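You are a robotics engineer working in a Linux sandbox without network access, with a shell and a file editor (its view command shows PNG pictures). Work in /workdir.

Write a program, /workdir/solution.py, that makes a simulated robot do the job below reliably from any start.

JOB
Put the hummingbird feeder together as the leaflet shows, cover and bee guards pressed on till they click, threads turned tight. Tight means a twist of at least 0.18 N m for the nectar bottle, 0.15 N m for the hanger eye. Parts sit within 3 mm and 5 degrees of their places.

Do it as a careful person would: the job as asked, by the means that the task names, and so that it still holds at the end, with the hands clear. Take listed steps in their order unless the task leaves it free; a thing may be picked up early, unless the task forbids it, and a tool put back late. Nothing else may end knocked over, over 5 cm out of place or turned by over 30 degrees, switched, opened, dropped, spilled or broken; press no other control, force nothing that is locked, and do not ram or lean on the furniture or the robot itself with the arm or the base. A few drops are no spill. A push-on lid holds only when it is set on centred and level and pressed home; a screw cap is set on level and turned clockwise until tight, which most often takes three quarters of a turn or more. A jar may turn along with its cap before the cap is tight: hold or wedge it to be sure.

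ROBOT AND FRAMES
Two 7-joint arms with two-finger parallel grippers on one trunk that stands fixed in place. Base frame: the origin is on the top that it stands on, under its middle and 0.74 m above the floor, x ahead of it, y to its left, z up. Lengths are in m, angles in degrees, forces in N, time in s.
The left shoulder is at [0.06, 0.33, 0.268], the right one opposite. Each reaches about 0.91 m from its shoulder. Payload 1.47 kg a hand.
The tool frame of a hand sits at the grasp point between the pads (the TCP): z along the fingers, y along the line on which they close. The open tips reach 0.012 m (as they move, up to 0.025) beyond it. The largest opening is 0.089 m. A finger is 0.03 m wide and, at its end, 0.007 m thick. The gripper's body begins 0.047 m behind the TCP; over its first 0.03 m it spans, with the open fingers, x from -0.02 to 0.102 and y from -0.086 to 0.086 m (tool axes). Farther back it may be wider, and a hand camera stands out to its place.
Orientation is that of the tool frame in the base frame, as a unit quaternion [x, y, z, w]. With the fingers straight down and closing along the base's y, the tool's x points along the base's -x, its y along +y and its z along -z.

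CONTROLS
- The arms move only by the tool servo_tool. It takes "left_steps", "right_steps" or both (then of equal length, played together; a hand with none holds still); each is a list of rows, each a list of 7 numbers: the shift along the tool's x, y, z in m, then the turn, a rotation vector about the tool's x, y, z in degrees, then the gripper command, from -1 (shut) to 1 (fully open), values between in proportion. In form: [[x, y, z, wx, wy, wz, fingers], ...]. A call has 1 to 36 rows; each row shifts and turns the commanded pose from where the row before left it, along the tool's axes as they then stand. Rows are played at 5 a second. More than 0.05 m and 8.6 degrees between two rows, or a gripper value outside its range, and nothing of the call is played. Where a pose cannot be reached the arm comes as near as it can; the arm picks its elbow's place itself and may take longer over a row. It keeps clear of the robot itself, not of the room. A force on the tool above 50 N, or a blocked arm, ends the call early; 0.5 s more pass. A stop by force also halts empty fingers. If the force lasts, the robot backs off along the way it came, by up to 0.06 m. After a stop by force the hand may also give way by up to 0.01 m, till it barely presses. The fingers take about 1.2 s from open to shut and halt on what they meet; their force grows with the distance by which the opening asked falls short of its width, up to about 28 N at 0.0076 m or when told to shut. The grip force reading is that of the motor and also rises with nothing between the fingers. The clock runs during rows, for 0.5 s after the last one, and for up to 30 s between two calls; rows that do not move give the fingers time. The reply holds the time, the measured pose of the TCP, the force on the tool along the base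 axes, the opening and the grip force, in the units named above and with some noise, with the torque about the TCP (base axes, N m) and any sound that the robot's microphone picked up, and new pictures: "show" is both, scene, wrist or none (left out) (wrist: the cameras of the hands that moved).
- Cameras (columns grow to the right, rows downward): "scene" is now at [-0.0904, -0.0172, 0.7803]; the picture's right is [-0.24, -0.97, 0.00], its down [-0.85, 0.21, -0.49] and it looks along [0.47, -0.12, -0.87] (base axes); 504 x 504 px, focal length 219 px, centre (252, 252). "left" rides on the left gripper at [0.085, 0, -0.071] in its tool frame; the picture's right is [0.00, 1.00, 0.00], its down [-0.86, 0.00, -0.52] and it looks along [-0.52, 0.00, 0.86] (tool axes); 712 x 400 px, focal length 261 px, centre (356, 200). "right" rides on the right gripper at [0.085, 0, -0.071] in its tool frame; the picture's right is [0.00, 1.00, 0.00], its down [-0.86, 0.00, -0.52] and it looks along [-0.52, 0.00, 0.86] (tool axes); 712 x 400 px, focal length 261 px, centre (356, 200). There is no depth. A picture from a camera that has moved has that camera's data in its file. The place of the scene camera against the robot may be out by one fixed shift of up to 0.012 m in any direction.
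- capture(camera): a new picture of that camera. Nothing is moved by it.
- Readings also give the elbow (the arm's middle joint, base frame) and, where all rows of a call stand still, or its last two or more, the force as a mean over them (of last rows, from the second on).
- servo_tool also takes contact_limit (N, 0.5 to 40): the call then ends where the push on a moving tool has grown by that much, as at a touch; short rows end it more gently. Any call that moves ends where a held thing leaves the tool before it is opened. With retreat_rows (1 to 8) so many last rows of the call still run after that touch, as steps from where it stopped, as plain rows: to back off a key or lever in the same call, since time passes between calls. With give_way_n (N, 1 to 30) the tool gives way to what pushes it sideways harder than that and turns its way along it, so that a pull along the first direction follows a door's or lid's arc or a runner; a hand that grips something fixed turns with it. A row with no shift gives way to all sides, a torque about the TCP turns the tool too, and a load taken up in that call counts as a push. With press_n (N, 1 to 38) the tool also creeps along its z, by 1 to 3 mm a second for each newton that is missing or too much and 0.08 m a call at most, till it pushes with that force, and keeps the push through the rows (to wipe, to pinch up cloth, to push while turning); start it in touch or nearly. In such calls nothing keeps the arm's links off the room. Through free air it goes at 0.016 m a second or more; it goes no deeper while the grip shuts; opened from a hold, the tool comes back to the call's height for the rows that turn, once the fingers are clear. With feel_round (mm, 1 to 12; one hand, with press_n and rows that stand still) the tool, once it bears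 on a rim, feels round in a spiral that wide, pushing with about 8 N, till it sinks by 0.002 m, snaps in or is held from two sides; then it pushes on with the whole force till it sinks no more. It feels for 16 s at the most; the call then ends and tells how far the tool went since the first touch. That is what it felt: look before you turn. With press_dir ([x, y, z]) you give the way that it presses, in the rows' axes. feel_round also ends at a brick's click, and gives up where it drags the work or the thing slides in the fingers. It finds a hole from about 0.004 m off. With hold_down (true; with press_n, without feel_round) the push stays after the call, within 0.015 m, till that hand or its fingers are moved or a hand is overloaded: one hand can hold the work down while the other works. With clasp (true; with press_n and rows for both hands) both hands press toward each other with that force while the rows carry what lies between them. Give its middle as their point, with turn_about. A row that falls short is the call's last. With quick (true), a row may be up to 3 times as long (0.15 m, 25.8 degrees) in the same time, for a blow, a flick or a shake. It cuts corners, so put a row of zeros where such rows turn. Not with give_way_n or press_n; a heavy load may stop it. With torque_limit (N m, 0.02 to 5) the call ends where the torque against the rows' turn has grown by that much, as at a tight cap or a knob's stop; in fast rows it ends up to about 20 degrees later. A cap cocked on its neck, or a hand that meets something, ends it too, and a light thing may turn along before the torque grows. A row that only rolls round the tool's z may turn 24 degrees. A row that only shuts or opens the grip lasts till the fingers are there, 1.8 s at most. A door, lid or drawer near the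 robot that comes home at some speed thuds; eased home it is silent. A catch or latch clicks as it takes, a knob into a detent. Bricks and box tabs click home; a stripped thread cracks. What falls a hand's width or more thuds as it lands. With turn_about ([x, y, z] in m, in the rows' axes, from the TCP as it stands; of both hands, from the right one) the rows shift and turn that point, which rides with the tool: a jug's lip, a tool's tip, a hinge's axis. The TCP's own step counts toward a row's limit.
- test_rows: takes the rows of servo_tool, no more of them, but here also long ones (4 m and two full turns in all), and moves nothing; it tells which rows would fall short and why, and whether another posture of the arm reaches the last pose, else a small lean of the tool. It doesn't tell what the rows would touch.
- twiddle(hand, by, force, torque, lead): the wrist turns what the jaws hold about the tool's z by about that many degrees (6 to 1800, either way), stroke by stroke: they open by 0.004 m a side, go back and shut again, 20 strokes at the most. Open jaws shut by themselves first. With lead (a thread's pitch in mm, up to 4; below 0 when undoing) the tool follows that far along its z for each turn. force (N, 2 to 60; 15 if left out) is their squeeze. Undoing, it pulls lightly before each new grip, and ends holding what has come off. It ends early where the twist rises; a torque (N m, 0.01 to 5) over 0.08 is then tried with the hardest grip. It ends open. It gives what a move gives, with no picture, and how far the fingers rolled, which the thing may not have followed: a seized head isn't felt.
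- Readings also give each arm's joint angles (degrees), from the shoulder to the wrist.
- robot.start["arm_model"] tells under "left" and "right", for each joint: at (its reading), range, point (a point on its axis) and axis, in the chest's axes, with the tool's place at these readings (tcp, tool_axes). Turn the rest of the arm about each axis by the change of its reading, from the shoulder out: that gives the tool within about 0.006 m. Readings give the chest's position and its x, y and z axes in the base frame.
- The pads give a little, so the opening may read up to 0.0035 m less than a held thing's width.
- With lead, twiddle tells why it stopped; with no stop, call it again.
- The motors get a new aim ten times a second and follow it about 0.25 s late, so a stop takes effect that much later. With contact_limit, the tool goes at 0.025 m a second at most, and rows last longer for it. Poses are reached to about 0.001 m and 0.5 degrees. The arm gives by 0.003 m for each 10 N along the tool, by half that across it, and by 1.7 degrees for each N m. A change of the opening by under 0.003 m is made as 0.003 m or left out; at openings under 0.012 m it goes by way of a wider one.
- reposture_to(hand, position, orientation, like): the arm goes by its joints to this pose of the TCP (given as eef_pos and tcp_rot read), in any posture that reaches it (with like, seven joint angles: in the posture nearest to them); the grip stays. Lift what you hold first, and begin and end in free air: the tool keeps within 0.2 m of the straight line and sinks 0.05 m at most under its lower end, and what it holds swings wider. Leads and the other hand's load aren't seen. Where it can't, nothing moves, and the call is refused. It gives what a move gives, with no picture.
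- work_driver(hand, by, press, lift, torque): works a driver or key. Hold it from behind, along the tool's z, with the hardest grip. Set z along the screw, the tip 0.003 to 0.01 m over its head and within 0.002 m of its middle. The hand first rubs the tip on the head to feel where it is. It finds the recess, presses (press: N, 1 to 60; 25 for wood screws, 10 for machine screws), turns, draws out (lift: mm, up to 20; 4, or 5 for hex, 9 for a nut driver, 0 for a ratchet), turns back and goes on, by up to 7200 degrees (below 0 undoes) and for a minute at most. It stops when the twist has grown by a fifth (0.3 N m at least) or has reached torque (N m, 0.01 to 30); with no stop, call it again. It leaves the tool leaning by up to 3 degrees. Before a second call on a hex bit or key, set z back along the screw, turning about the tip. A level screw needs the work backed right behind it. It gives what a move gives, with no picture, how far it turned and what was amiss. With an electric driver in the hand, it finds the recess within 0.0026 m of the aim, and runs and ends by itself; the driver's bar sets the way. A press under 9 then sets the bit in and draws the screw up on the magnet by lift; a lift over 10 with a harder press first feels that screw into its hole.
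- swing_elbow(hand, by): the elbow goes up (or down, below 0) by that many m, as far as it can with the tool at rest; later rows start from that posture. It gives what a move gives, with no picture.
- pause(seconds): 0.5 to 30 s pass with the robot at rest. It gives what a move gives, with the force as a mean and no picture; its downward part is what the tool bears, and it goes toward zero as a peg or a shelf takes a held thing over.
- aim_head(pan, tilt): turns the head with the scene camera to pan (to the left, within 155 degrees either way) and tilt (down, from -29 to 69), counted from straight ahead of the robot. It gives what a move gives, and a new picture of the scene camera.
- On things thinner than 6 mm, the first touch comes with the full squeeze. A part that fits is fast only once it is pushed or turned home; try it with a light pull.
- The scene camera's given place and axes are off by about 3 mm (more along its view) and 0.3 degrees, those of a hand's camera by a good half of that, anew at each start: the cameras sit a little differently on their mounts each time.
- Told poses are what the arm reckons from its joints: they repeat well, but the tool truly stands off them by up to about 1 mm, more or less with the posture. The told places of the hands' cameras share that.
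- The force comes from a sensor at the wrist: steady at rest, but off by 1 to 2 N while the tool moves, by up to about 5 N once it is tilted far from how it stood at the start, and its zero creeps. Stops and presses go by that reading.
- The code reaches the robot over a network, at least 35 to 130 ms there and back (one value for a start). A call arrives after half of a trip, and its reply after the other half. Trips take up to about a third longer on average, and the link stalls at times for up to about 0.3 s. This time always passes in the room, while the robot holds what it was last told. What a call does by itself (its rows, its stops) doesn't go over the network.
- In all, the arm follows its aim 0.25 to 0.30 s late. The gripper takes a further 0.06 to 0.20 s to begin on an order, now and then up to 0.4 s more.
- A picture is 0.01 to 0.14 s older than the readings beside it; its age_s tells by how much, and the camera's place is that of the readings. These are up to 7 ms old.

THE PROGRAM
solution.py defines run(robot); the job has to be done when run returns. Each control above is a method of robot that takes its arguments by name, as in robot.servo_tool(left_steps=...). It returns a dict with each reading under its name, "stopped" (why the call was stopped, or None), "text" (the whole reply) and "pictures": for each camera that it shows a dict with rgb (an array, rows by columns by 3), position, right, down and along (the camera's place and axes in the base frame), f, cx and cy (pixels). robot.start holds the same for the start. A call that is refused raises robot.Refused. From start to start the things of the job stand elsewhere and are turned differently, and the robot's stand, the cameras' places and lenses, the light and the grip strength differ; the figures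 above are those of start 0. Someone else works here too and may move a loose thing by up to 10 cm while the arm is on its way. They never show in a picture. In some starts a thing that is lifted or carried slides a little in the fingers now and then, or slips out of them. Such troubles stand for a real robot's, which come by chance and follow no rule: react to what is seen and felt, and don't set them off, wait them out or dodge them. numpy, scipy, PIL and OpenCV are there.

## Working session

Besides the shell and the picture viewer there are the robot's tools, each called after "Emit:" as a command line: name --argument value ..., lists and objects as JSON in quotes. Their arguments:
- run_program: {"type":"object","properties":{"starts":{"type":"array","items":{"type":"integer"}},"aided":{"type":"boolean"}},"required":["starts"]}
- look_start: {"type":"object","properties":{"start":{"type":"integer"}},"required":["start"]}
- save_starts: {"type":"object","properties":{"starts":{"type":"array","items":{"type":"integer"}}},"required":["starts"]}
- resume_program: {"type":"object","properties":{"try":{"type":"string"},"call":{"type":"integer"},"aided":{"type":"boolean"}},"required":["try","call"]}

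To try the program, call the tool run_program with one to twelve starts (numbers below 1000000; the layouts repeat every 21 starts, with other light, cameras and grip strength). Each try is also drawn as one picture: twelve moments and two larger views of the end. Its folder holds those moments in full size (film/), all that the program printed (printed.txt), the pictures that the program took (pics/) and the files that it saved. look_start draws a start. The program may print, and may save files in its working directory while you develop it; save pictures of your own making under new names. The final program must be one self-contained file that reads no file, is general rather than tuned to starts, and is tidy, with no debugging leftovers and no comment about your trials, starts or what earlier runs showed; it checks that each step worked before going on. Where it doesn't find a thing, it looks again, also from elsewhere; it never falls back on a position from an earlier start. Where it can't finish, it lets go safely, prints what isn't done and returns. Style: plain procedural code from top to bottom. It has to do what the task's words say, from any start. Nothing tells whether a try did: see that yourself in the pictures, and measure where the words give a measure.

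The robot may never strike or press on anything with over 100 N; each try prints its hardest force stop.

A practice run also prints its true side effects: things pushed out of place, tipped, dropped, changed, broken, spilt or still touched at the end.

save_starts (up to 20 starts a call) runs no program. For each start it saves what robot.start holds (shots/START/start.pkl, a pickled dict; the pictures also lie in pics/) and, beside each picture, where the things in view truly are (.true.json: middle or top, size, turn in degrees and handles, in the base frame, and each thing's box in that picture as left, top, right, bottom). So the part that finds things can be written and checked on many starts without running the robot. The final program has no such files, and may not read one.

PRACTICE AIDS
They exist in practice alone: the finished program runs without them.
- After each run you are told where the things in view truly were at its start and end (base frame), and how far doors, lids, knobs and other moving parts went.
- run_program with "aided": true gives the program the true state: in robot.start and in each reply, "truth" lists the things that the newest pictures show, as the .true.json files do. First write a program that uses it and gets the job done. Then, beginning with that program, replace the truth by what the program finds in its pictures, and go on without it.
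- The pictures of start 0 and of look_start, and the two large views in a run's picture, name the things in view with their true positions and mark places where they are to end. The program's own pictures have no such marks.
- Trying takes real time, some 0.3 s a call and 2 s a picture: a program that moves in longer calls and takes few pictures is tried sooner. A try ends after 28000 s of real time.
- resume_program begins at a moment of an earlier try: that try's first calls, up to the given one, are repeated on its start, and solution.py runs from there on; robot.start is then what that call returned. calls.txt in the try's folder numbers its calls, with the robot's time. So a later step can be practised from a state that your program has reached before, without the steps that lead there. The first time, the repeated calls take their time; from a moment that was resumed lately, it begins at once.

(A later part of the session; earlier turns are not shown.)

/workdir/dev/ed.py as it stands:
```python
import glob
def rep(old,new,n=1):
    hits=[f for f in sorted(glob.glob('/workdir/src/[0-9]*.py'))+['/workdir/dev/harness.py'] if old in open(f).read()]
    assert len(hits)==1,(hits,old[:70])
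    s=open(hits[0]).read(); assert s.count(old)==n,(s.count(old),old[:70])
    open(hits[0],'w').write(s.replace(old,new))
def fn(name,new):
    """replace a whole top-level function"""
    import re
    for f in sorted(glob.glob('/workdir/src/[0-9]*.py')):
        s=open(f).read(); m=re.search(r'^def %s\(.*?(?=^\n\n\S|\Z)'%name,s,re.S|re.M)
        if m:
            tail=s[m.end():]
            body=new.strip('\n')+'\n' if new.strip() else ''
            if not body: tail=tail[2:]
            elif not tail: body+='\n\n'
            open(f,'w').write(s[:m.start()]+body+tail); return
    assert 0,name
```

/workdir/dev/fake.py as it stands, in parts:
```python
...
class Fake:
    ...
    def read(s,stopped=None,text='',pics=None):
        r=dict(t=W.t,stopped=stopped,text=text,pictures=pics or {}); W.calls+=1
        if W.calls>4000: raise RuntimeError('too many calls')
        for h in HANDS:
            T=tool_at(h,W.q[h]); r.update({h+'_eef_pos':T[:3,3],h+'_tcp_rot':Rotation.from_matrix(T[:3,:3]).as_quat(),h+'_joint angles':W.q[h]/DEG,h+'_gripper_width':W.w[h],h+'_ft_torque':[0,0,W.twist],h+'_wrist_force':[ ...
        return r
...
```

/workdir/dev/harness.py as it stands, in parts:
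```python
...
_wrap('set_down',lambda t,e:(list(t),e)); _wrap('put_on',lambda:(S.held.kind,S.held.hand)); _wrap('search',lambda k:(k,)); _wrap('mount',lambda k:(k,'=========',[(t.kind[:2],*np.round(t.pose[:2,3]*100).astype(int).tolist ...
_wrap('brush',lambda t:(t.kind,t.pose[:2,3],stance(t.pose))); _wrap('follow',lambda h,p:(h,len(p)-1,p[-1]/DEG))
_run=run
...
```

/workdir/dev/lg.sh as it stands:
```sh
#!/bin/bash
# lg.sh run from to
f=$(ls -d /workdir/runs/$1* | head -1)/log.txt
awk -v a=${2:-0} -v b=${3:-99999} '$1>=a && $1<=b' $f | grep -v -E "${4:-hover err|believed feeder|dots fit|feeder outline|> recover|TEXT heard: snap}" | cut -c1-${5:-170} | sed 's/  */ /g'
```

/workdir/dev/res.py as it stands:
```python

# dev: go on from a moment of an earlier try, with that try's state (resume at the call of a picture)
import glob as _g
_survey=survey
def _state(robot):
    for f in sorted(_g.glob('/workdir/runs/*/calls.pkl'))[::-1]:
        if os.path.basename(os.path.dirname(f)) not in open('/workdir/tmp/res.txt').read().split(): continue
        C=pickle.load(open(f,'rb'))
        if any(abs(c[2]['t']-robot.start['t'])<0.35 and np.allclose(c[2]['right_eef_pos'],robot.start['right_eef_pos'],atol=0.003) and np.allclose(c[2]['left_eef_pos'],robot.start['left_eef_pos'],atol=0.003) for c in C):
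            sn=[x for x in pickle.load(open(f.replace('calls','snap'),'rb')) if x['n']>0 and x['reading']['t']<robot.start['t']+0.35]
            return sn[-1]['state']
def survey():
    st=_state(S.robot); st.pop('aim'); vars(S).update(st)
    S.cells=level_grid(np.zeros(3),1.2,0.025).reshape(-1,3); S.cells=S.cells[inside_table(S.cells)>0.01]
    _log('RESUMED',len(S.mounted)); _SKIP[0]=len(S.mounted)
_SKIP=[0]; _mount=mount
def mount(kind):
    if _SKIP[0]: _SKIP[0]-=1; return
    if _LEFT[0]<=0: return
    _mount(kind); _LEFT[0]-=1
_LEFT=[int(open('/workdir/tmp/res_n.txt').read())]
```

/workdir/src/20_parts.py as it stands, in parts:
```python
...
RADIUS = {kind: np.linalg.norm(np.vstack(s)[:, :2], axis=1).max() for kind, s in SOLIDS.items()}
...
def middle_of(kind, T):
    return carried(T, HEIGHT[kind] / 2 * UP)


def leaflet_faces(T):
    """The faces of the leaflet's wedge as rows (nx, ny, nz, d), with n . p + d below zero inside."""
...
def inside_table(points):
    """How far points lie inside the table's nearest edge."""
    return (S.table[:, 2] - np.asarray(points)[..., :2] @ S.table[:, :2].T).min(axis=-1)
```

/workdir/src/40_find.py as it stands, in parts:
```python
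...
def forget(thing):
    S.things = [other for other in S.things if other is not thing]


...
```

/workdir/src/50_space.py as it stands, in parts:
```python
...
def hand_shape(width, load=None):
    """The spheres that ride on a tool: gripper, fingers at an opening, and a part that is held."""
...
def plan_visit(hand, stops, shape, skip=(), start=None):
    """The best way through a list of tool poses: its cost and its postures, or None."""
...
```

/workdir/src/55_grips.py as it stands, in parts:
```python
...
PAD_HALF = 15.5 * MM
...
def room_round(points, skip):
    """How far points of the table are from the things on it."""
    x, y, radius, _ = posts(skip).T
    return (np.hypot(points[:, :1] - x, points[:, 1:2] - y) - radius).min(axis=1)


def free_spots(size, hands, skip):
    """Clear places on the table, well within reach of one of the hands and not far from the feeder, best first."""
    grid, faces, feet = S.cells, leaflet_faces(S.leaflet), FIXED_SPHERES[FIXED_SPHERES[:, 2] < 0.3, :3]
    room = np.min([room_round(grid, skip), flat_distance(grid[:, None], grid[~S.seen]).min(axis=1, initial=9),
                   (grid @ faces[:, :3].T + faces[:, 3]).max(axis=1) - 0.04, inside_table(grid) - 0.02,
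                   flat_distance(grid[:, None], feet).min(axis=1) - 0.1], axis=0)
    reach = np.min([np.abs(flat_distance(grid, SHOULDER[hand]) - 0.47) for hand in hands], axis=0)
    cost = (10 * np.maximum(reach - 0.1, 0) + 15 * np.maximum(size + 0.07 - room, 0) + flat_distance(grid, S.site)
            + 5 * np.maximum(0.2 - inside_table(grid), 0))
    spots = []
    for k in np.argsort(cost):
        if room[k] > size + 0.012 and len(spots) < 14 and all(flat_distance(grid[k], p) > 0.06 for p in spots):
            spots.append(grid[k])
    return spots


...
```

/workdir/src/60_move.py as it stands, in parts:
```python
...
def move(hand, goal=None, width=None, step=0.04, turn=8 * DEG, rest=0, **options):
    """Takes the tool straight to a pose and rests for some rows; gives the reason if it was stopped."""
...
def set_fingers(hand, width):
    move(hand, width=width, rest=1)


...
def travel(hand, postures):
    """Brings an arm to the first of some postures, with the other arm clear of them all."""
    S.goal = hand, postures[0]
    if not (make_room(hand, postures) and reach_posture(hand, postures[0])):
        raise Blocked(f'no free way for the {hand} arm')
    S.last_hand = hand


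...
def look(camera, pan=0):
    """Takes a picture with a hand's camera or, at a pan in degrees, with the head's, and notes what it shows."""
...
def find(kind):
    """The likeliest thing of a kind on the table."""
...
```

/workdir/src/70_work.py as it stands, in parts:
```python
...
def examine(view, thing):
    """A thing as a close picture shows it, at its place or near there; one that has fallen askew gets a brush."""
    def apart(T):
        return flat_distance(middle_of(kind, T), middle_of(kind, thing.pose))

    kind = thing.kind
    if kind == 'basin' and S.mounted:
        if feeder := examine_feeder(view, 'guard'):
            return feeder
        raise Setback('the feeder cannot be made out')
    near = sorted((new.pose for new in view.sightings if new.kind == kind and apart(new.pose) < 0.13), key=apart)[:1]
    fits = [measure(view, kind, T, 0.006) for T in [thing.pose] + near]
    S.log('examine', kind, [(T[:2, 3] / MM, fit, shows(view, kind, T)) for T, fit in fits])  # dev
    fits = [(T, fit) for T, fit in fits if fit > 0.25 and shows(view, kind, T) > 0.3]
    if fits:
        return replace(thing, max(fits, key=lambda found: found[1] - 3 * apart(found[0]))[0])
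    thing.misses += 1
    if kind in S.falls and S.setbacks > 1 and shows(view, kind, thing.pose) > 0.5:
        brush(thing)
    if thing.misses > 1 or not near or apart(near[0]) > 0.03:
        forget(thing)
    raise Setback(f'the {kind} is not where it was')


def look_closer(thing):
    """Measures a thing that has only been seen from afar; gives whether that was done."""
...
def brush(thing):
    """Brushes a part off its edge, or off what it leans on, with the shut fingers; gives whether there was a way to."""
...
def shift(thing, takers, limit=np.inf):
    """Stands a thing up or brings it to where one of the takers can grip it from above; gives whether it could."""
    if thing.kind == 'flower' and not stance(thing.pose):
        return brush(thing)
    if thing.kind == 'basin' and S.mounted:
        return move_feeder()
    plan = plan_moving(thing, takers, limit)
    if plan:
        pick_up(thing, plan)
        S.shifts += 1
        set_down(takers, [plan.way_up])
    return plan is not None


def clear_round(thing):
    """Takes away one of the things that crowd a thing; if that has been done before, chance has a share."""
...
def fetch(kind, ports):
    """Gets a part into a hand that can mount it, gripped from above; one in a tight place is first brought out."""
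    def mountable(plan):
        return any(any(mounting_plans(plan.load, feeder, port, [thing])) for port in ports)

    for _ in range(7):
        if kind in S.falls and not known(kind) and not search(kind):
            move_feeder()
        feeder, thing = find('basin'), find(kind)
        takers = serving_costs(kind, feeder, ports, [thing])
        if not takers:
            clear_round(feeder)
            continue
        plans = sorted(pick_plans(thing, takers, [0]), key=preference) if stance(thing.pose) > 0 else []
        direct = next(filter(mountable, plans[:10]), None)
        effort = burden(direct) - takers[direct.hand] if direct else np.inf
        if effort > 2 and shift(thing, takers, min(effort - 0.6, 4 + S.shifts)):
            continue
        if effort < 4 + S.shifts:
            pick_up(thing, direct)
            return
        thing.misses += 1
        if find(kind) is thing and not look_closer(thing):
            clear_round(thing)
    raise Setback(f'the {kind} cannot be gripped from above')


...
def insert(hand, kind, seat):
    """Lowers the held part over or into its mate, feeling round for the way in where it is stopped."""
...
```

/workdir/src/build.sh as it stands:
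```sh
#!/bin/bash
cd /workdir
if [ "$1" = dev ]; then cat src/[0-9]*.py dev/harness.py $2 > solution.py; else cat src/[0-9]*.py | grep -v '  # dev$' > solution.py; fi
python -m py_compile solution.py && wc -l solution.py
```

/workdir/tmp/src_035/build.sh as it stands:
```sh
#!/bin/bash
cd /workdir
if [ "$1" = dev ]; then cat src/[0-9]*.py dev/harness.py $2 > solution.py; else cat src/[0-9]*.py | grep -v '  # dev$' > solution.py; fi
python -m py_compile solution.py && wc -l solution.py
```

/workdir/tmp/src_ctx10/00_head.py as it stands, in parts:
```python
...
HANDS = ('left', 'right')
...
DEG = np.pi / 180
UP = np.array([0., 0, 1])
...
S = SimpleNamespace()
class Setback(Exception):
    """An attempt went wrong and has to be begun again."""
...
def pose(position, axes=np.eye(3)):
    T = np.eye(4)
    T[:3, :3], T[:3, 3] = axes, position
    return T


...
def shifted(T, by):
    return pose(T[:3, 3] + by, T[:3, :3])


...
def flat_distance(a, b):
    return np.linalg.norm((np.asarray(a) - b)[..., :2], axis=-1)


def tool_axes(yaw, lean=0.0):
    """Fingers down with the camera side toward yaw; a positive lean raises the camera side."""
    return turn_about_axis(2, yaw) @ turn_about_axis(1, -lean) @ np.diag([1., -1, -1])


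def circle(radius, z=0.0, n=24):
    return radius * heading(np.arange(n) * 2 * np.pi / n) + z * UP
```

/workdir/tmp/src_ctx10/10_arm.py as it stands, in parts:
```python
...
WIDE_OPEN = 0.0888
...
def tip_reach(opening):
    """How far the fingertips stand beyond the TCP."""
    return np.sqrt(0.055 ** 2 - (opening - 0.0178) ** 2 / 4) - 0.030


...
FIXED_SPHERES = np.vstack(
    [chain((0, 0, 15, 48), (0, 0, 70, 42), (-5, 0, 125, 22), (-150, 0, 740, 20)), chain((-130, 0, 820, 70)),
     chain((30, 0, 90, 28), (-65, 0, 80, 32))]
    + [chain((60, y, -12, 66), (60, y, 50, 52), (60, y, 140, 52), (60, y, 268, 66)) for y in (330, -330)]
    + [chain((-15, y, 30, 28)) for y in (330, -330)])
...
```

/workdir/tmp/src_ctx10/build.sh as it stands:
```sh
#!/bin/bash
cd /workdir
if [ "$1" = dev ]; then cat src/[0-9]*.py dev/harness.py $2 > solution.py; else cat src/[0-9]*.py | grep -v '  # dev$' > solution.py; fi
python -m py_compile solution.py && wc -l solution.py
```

```bash
cd /workdir; dev/lg.sh 050_start197 0 400 | head -14; dev/lg.sh 048_start186 0 250 'follow' | head -24; sed -n '/^def hand_shape/,/^def [a-gi-z]/p;/^def finger_spheres/,/^def /p' src/10_arm.py; grep -n "FIXED_SPHERES =" -A8 src/10_arm.py; grep -n "> mount\|SETBACK" runs/043_start170/log.txt | head -24
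```

```text
 319.9 c0 p0 RESUMED 6
 319.9 c0 p0 > mount flower ========= 
 319.9 c0 p0 > shift flower 4
 319.9 c0 p0 > brush flower [0.79,0.19] 0
 319.9 c0 p0 > follow left 1 [-2.9,37.,13.8,93.4,21.4,28.,-55.5]
 331.2 c5 p0 SETBACK the left arm did not get through
 336.3 c10 p0 NEW basin [440.,152.,17.] tilt 0
 336.3 c10 p0 NEW flower [800.,188.,14.] tilt 90
 336.3 c10 p0 NEW flower [416.,112.,42.] tilt 180
 336.3 c10 p0 NEW moat [864.,290.,7.] tilt 0
 336.3 c10 p0 NEW guard [412.,261.,7.] tilt 0
 336.3 c10 p0 NEW guard [335.,304.,7.] tilt 0
 336.3 c10 p0 NEW bottle [168.,9.,26.] tilt 90
 336.3 c10 p0 NEW eye [294.,-33.,11.] tilt 90
 115.3 c0 p0 RESUMED 1
 115.3 c0 p0 > mount cover ========= 
 115.3 c0 p0 > search cover
 115.3 c1 p0 NEW basin [392.,-112.,17.] tilt 0
 115.3 c1 p0 NEW flower [619.,-408.,4.] tilt 0
 115.3 c1 p0 NEW flower [663.,-316.,4.] tilt 0
 115.3 c1 p0 NEW flower [633.,-159.,4.] tilt 0
 115.3 c1 p0 NEW flower [534.,-49.,4.] tilt 0
 115.3 c1 p0 NEW flower [684.,-242.,4.] tilt 0
 115.3 c1 p0 NEW moat [774.,-264.,7.] tilt 0
 115.3 c1 p0 NEW cover [489.,-127.,36.] tilt 17
 115.3 c1 p0 NEW guard [338.,179.,7.] tilt 0
 115.3 c1 p0 NEW guard [444.,38.,7.] tilt 0
 115.3 c1 p0 NEW guard [482.,-11.,7.] tilt 0
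 115.3 c1 p0 NEW bottle [183.,280.,26.] tilt 90
 115.3 c1 p0 NEW eye [375.,227.,11.] tilt 90
 115.3 c1 p0 NEW leaflet [321.,-519.,133.] tilt 0
 116.6 c2 p1 NEW guard [139.,130.,7.] tilt 0
 119.3 c3 p2 NEW guard [159.,-101.,7.] tilt 0
 131.6 c9 p5 > pick_up cover [0.49,-0.13] right lean 0 cost 0.585 [21.7,5.4,3.6,121.4,-0.4,53.2,-136.5]
 137.2 c14 p6 examine cover (([486.6,-121.4] 0.156 0.977))
 137.2 c14 p6 SETBACK the cover is not where it was
 137.2 c14 p6 > recover
 139.6 c17 p7 > mount cover ========= 
def finger_spheres(opening):
    """Spheres round both fingers and their links, in the tool's frame."""
    tip, half = tip_reach(opening) / MM, opening / 2 / MM
    one = [(x, half + 3.5, tip - back, 5) for x in (-11, 0, 11) for back in (4, 13)]
    one += [(x, half + 5, tip - 25, 8) for x in (-8, 8)]
    one += [(0, half + 10, tip - 42, 17), (0, 0.75 * half + 30, tip - 68, 22)]
    return np.vstack([one, np.array(one) * [1, -1, 1, 1]]) * MM


def arm_spheres(hand, q, tool_spheres):
102:FIXED_SPHERES = np.vstack(
103-    [chain((0, 0, 15, 48), (0, 0, 70, 42), (-5, 0, 125, 22), (-150, 0, 740, 20)), chain((-130, 0, 820, 70)),
104-     chain((30, 0, 90, 28), (-65, 0, 80, 32))]
105-    + [chain((60, y, -12, 66), (60, y, 50, 52), (60, y, 140, 52), (60, y, 268, 66)) for y in (330, -330)]
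106-    + [chain((-15, y, 30, 28)) for y in (330, -330)])
107-
108-
109-def finger_spheres(opening):
110-    """Spheres round both fingers and their links, in the tool's frame."""
7:  40.0 c32 p13 > mount ring ========= ((ri 64 12) (mo 87 19) (gu 38 16) (gu 38 24) (gu 51 28) (fl 50 22) (fl 65 29) (fl 74 36) (fl 80 6) (ey 22 38) (fl 32 25) (bo 24 32) (ba 35 4) (gu -1 22) (gu 18 3) (co 13 17))
21:  89.4 c58 p17 > mount cover ========= 
30: 111.8 c72 p18 SETBACK the cover slipped
32: 114.8 c75 p19 > mount cover ========= 
48: 152.2 c99 p22 > mount flower ========= 
62: 193.8 c128 p25 > mount flower ========= 
86: 274.0 c181 p31 > mount flower ========= 
101: 316.1 c209 p34 > mount flower ========= 
116: 363.1 c239 p37 > mount flower ========= 
130: 404.5 c266 p40 > mount guard ========= 
147: 437.6 c290 p43 > mount guard ========= 
164: 471.8 c314 p46 > mount guard ========= 
181: 507.2 c338 p49 > mount guard ========= 
188: 521.5 c348 p50 SETBACK the guard slipped
191: 524.5 c351 p51 > mount guard ========= 
195: 529.1 c355 p52 SETBACK the guard lies otherwise than it seemed
197: 531.3 c358 p53 > mount guard ========= 
201: 531.3 c358 p53 SETBACK the guard is out of reach
203: 550.8 c361 p54 > mount guard ========= 
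218: 620.4 c393 p57 SETBACK the right arm did not get through
220: 624.1 c397 p58 > mount guard ========= 
233: 655.0 c413 p59 SETBACK the guard slipped
236: 657.9 c416 p60 > mount guard ========= 
240: 657.9 c416 p60 SETBACK the guard is out of reach
```

```bash
cd /workdir; python - <<'E'
import sys; sys.path.insert(0,'dev')
from ed import *
fn('brush','''def drag(thing):
    """Sets the shut fingers on a part and draws it off its edge, off what it leans on or out of a corner.

    Gives whether there was a way to."""
    top, plans = middle_of(thing.kind, thing.pose) * [1, 1, 2], []
    ways = circle(max(RADIUS[thing.kind] + 0.015, 0.06))
    across_edge = np.abs(ways @ thing.pose[:3, 2]) * 9 * (thing.kind == 'flower')
    way = ways[np.argmax(room_at(top * [1, 1, 0] + ways, [thing]) + across_edge + S.random.normal(0, 0.003, len(ways)))]
    for hand, yaw, lean in product(HANDS, np.arange(0, 360, 20) * DEG, np.array([0, 25, 50, -25]) * DEG):
        axes = tool_axes(yaw, lean)
        start = pose(top - axes @ [-np.sign(lean) * PAD_HALF, 0, tip_reach(0)], axes)
        stops = [shifted(start, 0.07 * UP), start, shifted(start, way), shifted(start, way + 0.1 * UP)]
        if plan := plan_visit(hand, stops, hand_shape(0), [thing]):
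            plan.cost += abs(lean)
            plans.append(plan)
    for plan in sorted(plans, key=preference)[:1]:
        hand, down = plan.hand, -plan.stops[1][2, :3]
        travel(hand, plan.postures)
        set_fingers(hand, 0)
        forget(thing)
        S.shifts += 1
        move(hand, shifted(plan.stops[1], (0.002 - top[2]) * UP), step=0.003, contact_limit=3)
        move(hand, shifted(S.aim[hand], way), step=0.003, press_n=4, press_dir=down.tolist())
        move(hand, shifted(S.aim[hand], 0.1 * UP), step=0.01)
        set_fingers(hand, WIDE_OPEN)
        look(hand)
    return bool(plans)
''')
rep("return brush(thing)","return drag(thing)")
rep("        brush(thing)","        drag(thing)")
rep("one that has fallen askew gets a brush.","one that has fallen askew is dragged flat.")
rep('''def free_spots(size, hands, skip):''','''def room_at(points, skip):
    """How much room there is to work at points of the table, between the things, the edges and the robot's feet."""
    faces, feet = leaflet_faces(S.leaflet), FIXED_SPHERES[FIXED_SPHERES[:, 2] < 0.3, :3]
    return np.min([room_round(points, skip), (points @ faces[:, :3].T + faces[:, 3]).max(axis=1) - 0.04,
                   inside_table(points) - 0.02, flat_distance(points[:, None], feet).min(axis=1) - 0.1], axis=0)


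def free_spots(size, hands, skip):''')
rep('''    grid, faces, feet = S.cells, leaflet_faces(S.leaflet), FIXED_SPHERES[FIXED_SPHERES[:, 2] < 0.3, :3]
    room = np.min([room_round(grid, skip), flat_distance(grid[:, None], grid[~S.seen]).min(axis=1, initial=9),
                   (grid @ faces[:, :3].T + faces[:, 3]).max(axis=1) - 0.04, inside_table(grid) - 0.02,
                   flat_distance(grid[:, None], feet).min(axis=1) - 0.1], axis=0)
''','''    grid = S.cells
    room = np.minimum(room_at(grid, skip), flat_distance(grid[:, None], grid[~S.seen]).min(axis=1, initial=9))
''')
rep('''        if find(kind) is thing and not look_closer(thing):
            clear_round(thing)
''','''        if find(kind) is thing and not look_closer(thing) and not (kind in S.falls and S.shifts % 2 and drag(thing)):
            clear_round(thing)
''')
s=open('dev/res.py').read()
s+='''_recover=recover
def recover():
    if S.setbacks>int(open('/workdir/tmp/res_max.txt').read()): S.setbacks=99; raise Setback('enough')
    _recover()
'''
open('dev/res.py','w').write(s)
E
sed -i "s/_wrap('brush'/_wrap('drag'/" dev/harness.py; echo 5 > tmp/res_max.txt; src/build.sh dev dev/res.py; sed -n '/^def fetch/,/^# ---/p' src/70_work.py; dev/lg.sh 043_start170 520 720 'follow|WIDTH|hover|believed|recover' | head -40
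```

```text
2486 solution.py
def fetch(kind, ports):
    """Gets a part into a hand that can mount it, gripped from above; one in a tight place is first brought out."""
    def mountable(plan):
        return any(any(mounting_plans(plan.load, feeder, port, [thing])) for port in ports)

    for _ in range(7):
        if kind in S.falls and not known(kind) and not search(kind):
            move_feeder()
        feeder, thing = find('basin'), find(kind)
        takers = serving_costs(kind, feeder, ports, [thing])
        if not takers:
            clear_round(feeder)
            continue
        plans = sorted(pick_plans(thing, takers, [0]), key=preference) if stance(thing.pose) > 0 else []
        direct = next(filter(mountable, plans[:10]), None)
        effort = burden(direct) - takers[direct.hand] if direct else np.inf
        if effort > 2 and shift(thing, takers, min(effort - 0.6, 4 + S.shifts)):
            continue
        if effort < 4 + S.shifts:
            pick_up(thing, direct)
            return
        thing.misses += 1
        if find(kind) is thing and not look_closer(thing) and not (kind in S.falls and S.shifts % 2 and drag(thing)):
            clear_round(thing)
    raise Setback(f'the {kind} cannot be gripped from above')


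# ---------------------------------------------------------------- mounting
 521.5 c348 p50 SETBACK the guard slipped
 524.5 c351 p50 NEW guard [161.,5.,7.] tilt 180
 524.5 c351 p51 > mount guard ========= 
 524.5 c351 p51 > pick_up guard [0.16,0.01] left lean 0 cost 0.124 [69.3,-16.4,2.,158.6,0.9,37.8,-19.5]
 529.1 c355 p52 examine guard (([160.9,4.3] 0.902 0.894) ([160.9,4.3] 0.902 0.895))
 529.1 c355 p52 SETBACK the guard lies otherwise than it seemed
 531.3 c358 p53 > mount guard ========= 
 531.3 c358 p53 > shift guard inf
 531.3 c358 p53 > look_closer guard [0.16,0.]
 531.3 c358 p53 > clear_round guard
 531.3 c358 p53 SETBACK the guard is out of reach
 550.8 c361 p54 > mount guard ========= 
 550.8 c361 p54 > shift bottle None
 550.8 c361 p54 > pick_up bottle [0.24,0.32] left lean 45 cost 0.785 [53.,2.3,7.2,138.7,-19.,81.4,163.5]
 560.6 c366 p55 examine bottle (([235.8,323.3] 0.94 0.979) ([235.8,323.3] 0.94 0.979))
 567.5 c369 p55 gripped bottle w 51.9 tcp [240.9,233.8,39.] F 27.2
 569.7 c371 p55 > set_down (left right) True
 587.0 c382 p56 > shift guard inf
 587.0 c382 p56 > pick_up guard [-0.,0.22] right lean 0 cost 2.07 [100.5,25.5,-1.1,106.1,0.7,48.5,99.]
 618.7 c392 p56 NEW bottle [351.,-149.,76.] tilt 0
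 618.7 c392 p57 examine guard (([-4.9,219.4] 0.933 0.991) ([-4.9,219.4] 0.933 0.991))
 618.7 c393 p57 TEXT right hand out of reach, approached as far as the arm can: row 1 (row 1: the arm would meet the robot's body; short by 0.023 m and 0.0 degrees)
 620.4 c393 p57 SETBACK the right arm did not get through
 624.1 c397 p58 > mount guard ========= 
 624.1 c397 p58 > shift guard 2.1
 624.1 c397 p58 > pick_up guard [-0.,0.22] left lean -33 cost 1.27 [124.2,-22.1,-0.9,162.2,-1.8,72.9,-1.5]
 639.1 c404 p59 examine guard (([-5.3,219.5] 1 0.962))
 645.0 c407 p59 gripped guard w 15.9 tcp [-6.8,217.8,32.2] F 28.1
 647.2 c409 p59 > set_down (left right) True
 652.5 c412 p59 STOP reposture_to stopped (left hand): the held thing left the tool; the commanded pose is now the measured one
 652.5 c412 p59 TEXT heard: thud
 655.0 c413 p59 SETBACK the guard slipped
 657.9 c416 p59 NEW guard [30.,-73.,8.] tilt 90
 657.9 c416 p60 > mount guard ========= 
 657.9 c416 p60 > shift guard inf
 657.9 c416 p60 > look_closer guard [0.16,0.]
 657.9 c416 p60 > clear_round guard
 657.9 c416 p60 SETBACK the guard is out of reach
 676.3 c419 p61 > mount guard ========= 
 676.3 c419 p61 > shift guard inf
```

```bash
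cd /workdir; python - <<'E'
import sys; sys.path.insert(0,'dev')
from ed import *
rep('''        if find(kind) is thing and not look_closer(thing) and not (kind in S.falls and S.shifts % 2 and drag(thing)):
            clear_round(thing)
''','''        if find(kind) is not thing or look_closer(thing):
            continue
        if not ((kind in S.falls or S.setbacks > 2) and S.random.random() < 0.7 and drag(thing)):
            clear_round(thing)
''')
E
echo "044_start186 047_start194 047_start197 047_start191 043_start170" > tmp/res.txt;  src/build.sh dev dev/res.py; grep -n "> mount\|SETBACK" runs/047_start191/log.txt | tail -40 | head -14
```

```text
2488 solution.py
224: 581.3 c388 p54 SETBACK the guard lies otherwise than it seemed
226: 584.6 c391 p55 > mount guard ========= 
237: 606.7 c405 p56 SETBACK the bottle slipped
240: 609.7 c408 p57 > mount guard ========= 
270: 689.6 c469 p62 > mount guard ========= 
275: 708.3 c480 p63 SETBACK the guard lies otherwise than it seemed
277: 712.0 c484 p64 > mount guard ========= 
291: 790.8 c537 p67 SETBACK the guard lies otherwise than it seemed
293: 793.5 c540 p68 > mount guard ========= 
327: 908.8 c611 p75 > mount guard ========= 
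345: 960.2 c643 p78 > mount bottle ========= 
354: 988.9 c657 p81 SETBACK the left arm did not get through
356: 991.6 c661 p82 > mount bottle ========= 
362:1005.8 c667 p83 SETBACK the left arm did not get through
```

Emit:
resume_program --try "044_start186" --call 76 --aided true

```text
start 186: the program ran to its end; ended at 298 s after 116 calls; force stops 0; side effects: none; picture: runs/051_start186/film.png
truly, at the start (base frame, m): feeder basin middle [0.392, -0.111, 0.017], turned -134.0 degrees; perch ring middle [0.504, -0.274, 0.006], turned -146.0 degrees; feeder flower middle [0.619, -0.408, 0.004], turned -133.0 degrees; feeder flower middle [0.663, -0.316, 0.004], turned 23.0 degrees; feeder flower middle [0.633, -0.159, 0.004], turned 64.0 degrees; feeder flower middle [0.524, -0.061, 0.004], turned -42.0 degrees; feeder flower middle [0.684, -0.242, 0.004], turned 18.0 degrees; ant moat middle [0.774, -0.264, 0.007], turned 32.0 degrees; feeder cover middle [0.283, 0.027, 0.018], turned 38.0 degrees; bee guard middle [0.338, 0.179, 0.007], turned -70.0 degrees; bee guard middle [0.444, 0.038, 0.007], turned 4.0 degrees; bee guard middle [0.482, -0.011, 0.007], turned 164.0 degrees; nectar bottle middle [0.183, 0.28, 0.026], turned 65.0 degrees; hanger eye middle [0.375, 0.227, 0.011], turned 167.0 degrees; leaflet middle [0.321, -0.519, 0.133], turned 150.0 degrees
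truly, at the end (base frame, m): feeder basin middle [0.39, -0.113, 0.017], turned -135.0 degrees; perch ring middle [0.39, -0.113, 0.014], turned -139.0 degrees; feeder flower middle [0.619, -0.408, 0.004], turned -133.0 degrees; feeder flower middle [0.663, -0.316, 0.004], turned 23.0 degrees; feeder flower middle [0.633, -0.159, 0.004], turned 64.0 degrees; feeder flower middle [0.534, -0.049, 0.004], turned -54.0 degrees; feeder flower middle [0.684, -0.242, 0.004], turned 18.0 degrees; feeder cover middle [0.39, -0.113, 0.041], turned 77.0 degrees; bee guard middle [0.338, 0.179, 0.007], turned -70.0 degrees; bee guard middle [0.444, 0.038, 0.007], turned 4.0 degrees; bee guard middle [0.482, -0.011, 0.007], turned 164.0 degrees; bee guard middle [0.159, -0.101, 0.007], turned -54.0 degrees; bee guard middle [0.139, 0.13, 0.007], turned 78.0 degrees; nectar bottle middle [0.183, 0.28, 0.026], turned 65.0 degrees; hanger eye middle [0.375, 0.227, 0.011], turned 167.0 degrees; leaflet middle [0.321, -0.519, 0.133], turned 150.0 degrees
Setback: the cover is not where it was.
Setback: the cover is not where it was.
Setback: the cover is not where it was.
Setback: the cover is not where it was.
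Setback: the cover is not where it was.
Not done: flower, flower, flower, flower, flower, guard, guard, guard, guard, guard, bottle, moat, eye
t 297.9 calls 116 pics 28 cpu 15
```

Emit:
resume_program --try "047_start197" --call 222 --aided true

```text
start 197: the program ran to its end; ended at 397 s after 49 calls; force stops 0; side effects: none; picture: runs/052_start197/film.png
truly, at the start (base frame, m): feeder basin middle [0.44, 0.153, 0.017], turned -171.0 degrees; perch ring middle [0.654, 0.11, 0.006], turned -105.0 degrees; feeder flower middle [0.626, 0.341, 0.004], turned -38.0 degrees; feeder flower middle [0.814, 0.214, 0.004], turned -112.0 degrees; feeder flower middle [0.535, 0.265, 0.004], turned 117.0 degrees; feeder flower middle [0.738, 0.3, 0.004], turned -36.0 degrees; feeder flower middle [0.34, 0.357, 0.004], turned 114.0 degrees; ant moat middle [0.864, 0.29, 0.007], turned 93.0 degrees; feeder cover middle [0.232, 0.192, 0.018], turned -3.0 degrees; bee guard middle [0.412, 0.261, 0.007], turned 141.0 degrees; bee guard middle [0.335, 0.304, 0.007], turned -169.0 degrees; nectar bottle middle [0.168, 0.009, 0.026], turned 6.0 degrees; hanger eye middle [0.294, -0.033, 0.011], turned -126.0 degrees; leaflet middle [0.579, -0.209, 0.133], turned 166.0 degrees
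truly, at the end (base frame, m): feeder basin middle [0.439, 0.152, 0.017], turned -172.0 degrees; perch ring middle [0.439, 0.151, 0.014], turned -67.0 degrees; feeder flower middle [0.394, 0.162, 0.042], turned -31.0 degrees; feeder flower middle [0.47, 0.118, 0.042], turned -102.0 degrees; feeder flower middle [0.435, 0.197, 0.042], turned 113.0 degrees; feeder flower middle [0.416, 0.112, 0.042], turned 5.0 degrees; feeder flower middle [0.482, 0.17, 0.042], turned 42.0 degrees; ant moat middle [0.864, 0.29, 0.007], turned 93.0 degrees; feeder cover middle [0.439, 0.152, 0.041], turned 5.0 degrees; bee guard middle [0.412, 0.261, 0.007], turned 141.0 degrees; bee guard middle [0.255, 0.365, 0.007], turned 97.0 degrees; bee guard middle [0.149, 0.088, 0.007], turned -116.0 degrees; bee guard middle [0.335, 0.304, 0.007], turned -169.0 degrees; nectar bottle middle [0.168, 0.009, 0.026], turned 6.0 degrees; hanger eye middle [0.294, -0.033, 0.011], turned -126.0 degrees; leaflet middle [0.579, -0.209, 0.133], turned 166.0 degrees
Setback: the flower slipped.
Not done: guard, guard, guard, guard, guard, bottle, moat, eye
t 396.7 calls 49 pics 6 cpu 5
```

```bash
cd /workdir; dev/lg.sh 051_start186 116 500 'follow|WIDTH|hover|believed|recover' | head -40;  dev/lg.sh 052_start197 320 500 'follow|WIDTH|hover|believed|recover' | head -30
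```

```text
 130.9 c9 p5 > pick_up cover [0.48,-0.13] right lean 0 cost 0.585 [21.8,5.2,3.5,121.7,-0.4,53.1,-136.5]
 136.4 c14 p6 examine cover (([483.4,-125.2] 0.181 0.988))
 136.4 c14 p6 SETBACK the cover is not where it was
 138.5 c17 p7 > mount cover ========= 
 138.5 c17 p7 > search cover
 159.1 c31 p14 > pick_up cover [0.48,-0.13] left lean 0 cost 0.608 [46.7,32.9,1.2,82.1,-0.7,65.1,30.]
 163.9 c36 p15 examine cover (([484.7,-131.1] 0.05 0.936))
 163.9 c36 p15 SETBACK the cover is not where it was
 166.2 c39 p16 > mount cover ========= 
 166.2 c39 p16 > pick_up cover [0.48,-0.12] left lean 0 cost 0.619 [45.9,31.6,1.9,84.2,-1.1,64.3,30.]
 169.4 c43 p17 examine cover (([482.4,-125.] 0 0.965))
 169.4 c43 p17 > drag cover [0.48,-0.12] 1
 195.7 c54 p17 NEW cover [500.,-134.,36.] tilt 16
 195.7 c54 p18 SETBACK the cover is not where it was
 198.1 c57 p19 > mount cover ========= 
 198.1 c57 p19 > pick_up cover [0.49,-0.13] right lean 0 cost 0.598 [16.7,4.5,8.4,122.6,-0.8,53.,43.5]
 202.5 c61 p20 examine cover (([492.5,-133.3] 0 0.965))
 202.5 c61 p20 > drag cover [0.49,-0.13] 1
 222.7 c69 p20 NEW cover [508.,-140.,35.] tilt 16
 222.7 c69 p21 SETBACK the cover is not where it was
 224.9 c72 p22 > mount cover ========= 
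 224.9 c72 p22 > pick_up cover [0.5,-0.14] right lean 0 cost 0.467 [18.8,7.1,4.8,119.3,-0.7,53.6,-138.]
 231.8 c77 p23 examine cover (([503.5,-138.6] 0.237 0.983))
 231.8 c77 p23 > drag cover [0.5,-0.14] 1
 253.0 c85 p23 NEW cover [536.,-176.,18.] tilt 0
 253.0 c85 p24 SETBACK the cover is not where it was
 255.2 c88 p25 > mount cover ========= 
 255.2 c88 p25 > pick_up cover [0.54,-0.17] right lean 0 cost 0.00677 [18.6,8.7,-0.6,117.2,0.1,54.1,0.]
 260.0 c92 p26 examine cover (([535.7,-175.4] 1 0.971) ([535.7,-175.4] 1 0.971))
 266.4 c95 p26 gripped cover w 48.9 tcp [535.6,-176.3,48.3] F 27.1
 268.7 c97 p26 > put_on cover right
 275.9 c103 p27 slide cover 0.5 0.523 0.523
 275.9 c103 p27 feeder outline [391.6,-112.1] 0.812
 289.3 c109 p27 home at 23.6
 289.3 c110 p27 TEXT heard: snap
 291.3 c110 p27 click? 28 1 13.5 (-3.3 -2.1 20.6)
 296.5 c115 p28 shows cover 0.986
 297.9 c116 p28 END cpu 15.0
 340.1 c9 p0 NEW basin [440.,152.,17.] tilt 0
 340.1 c9 p0 NEW flower [772.,196.,4.] tilt 0
 340.1 c9 p0 NEW flower [416.,112.,42.] tilt 180
 340.1 c9 p0 NEW moat [864.,290.,7.] tilt 0
 340.1 c9 p0 NEW guard [255.,365.,7.] tilt 0
 340.1 c9 p0 NEW guard [335.,304.,7.] tilt 0
 340.1 c9 p0 NEW bottle [168.,9.,26.] tilt 90
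 340.1 c9 p0 NEW eye [294.,-33.,11.] tilt 90
 340.1 c9 p0 NEW leaflet [579.,-209.,133.] tilt 0
 340.1 c9 p1 > shift flower 5
 340.1 c9 p1 > pick_up flower [0.77,0.2] left lean 15 cost 0.382 [18.,41.6,-4.9,83.9,-7.1,42.2,37.5]
 344.0 c13 p2 examine flower (([772.,196.] 0.789 0.888) ([772.,196.] 0.789 0.888))
 349.9 c16 p2 gripped flower w 27.6 tcp [774.7,196.5,29.3] F 27.8
 352.2 c18 p2 > set_down (left right) (1)
 354.5 c20 p2 STOP reposture_to stopped (left hand): the held thing left the tool; the commanded pose is now the measured one
 354.5 c20 p2 TEXT heard: thud
 356.4 c21 p2 SETBACK the flower slipped
 359.4 c24 p2 NEW flower [535.,82.,4.] tilt 0
 359.4 c24 p2 NEW guard [149.,88.,7.] tilt 0
 359.4 c24 p3 > mount flower ========= 
 359.4 c24 p3 > pick_up flower [0.53,0.08] left lean 0 cost 0.9 [26.8,18.2,1.4,117.7,-0.6,44.1,10.5]
 363.7 c28 p4 examine flower (([535.,81.9] 0.909 0.863) ([535.,81.9] 0.908 0.863))
 369.0 c31 p4 gripped flower w 27.6 tcp [534.9,82.1,26.4] F 28.1
 371.2 c33 p4 > put_on flower left
 376.2 c37 p4 NEW guard [412.,261.,7.] tilt 0
 376.2 c37 p5 feeder outline [439.3,152.] 0.903
 376.2 c37 p5 dots fit [0.04,-0.15,0.04] [0.09,0.05,0.07,0.04,0.01]
 389.9 c43 p5 home at 37.4
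 394.5 c48 p6 shows flower 0.843
 396.7 c49 p6 END cpu 4.54
```

```bash
cd /workdir; wc -l src/*.py; cat src/build.sh
```

```text
    91 src/00_head.py
   144 src/10_arm.py
    67 src/20_parts.py
   122 src/30_view.py
    76 src/35_room.py
   220 src/40_find.py
   299 src/45_measure.py
   264 src/50_space.py
   298 src/55_grips.py
   271 src/60_move.py
   533 src/70_work.py
  2385 total
#!/bin/bash
cd /workdir
if [ "$1" = dev ]; then cat src/[0-9]*.py dev/harness.py $2 > solution.py; else cat src/[0-9]*.py | grep -v '  # dev$' > solution.py; fi
python -m py_compile solution.py && wc -l solution.py
```

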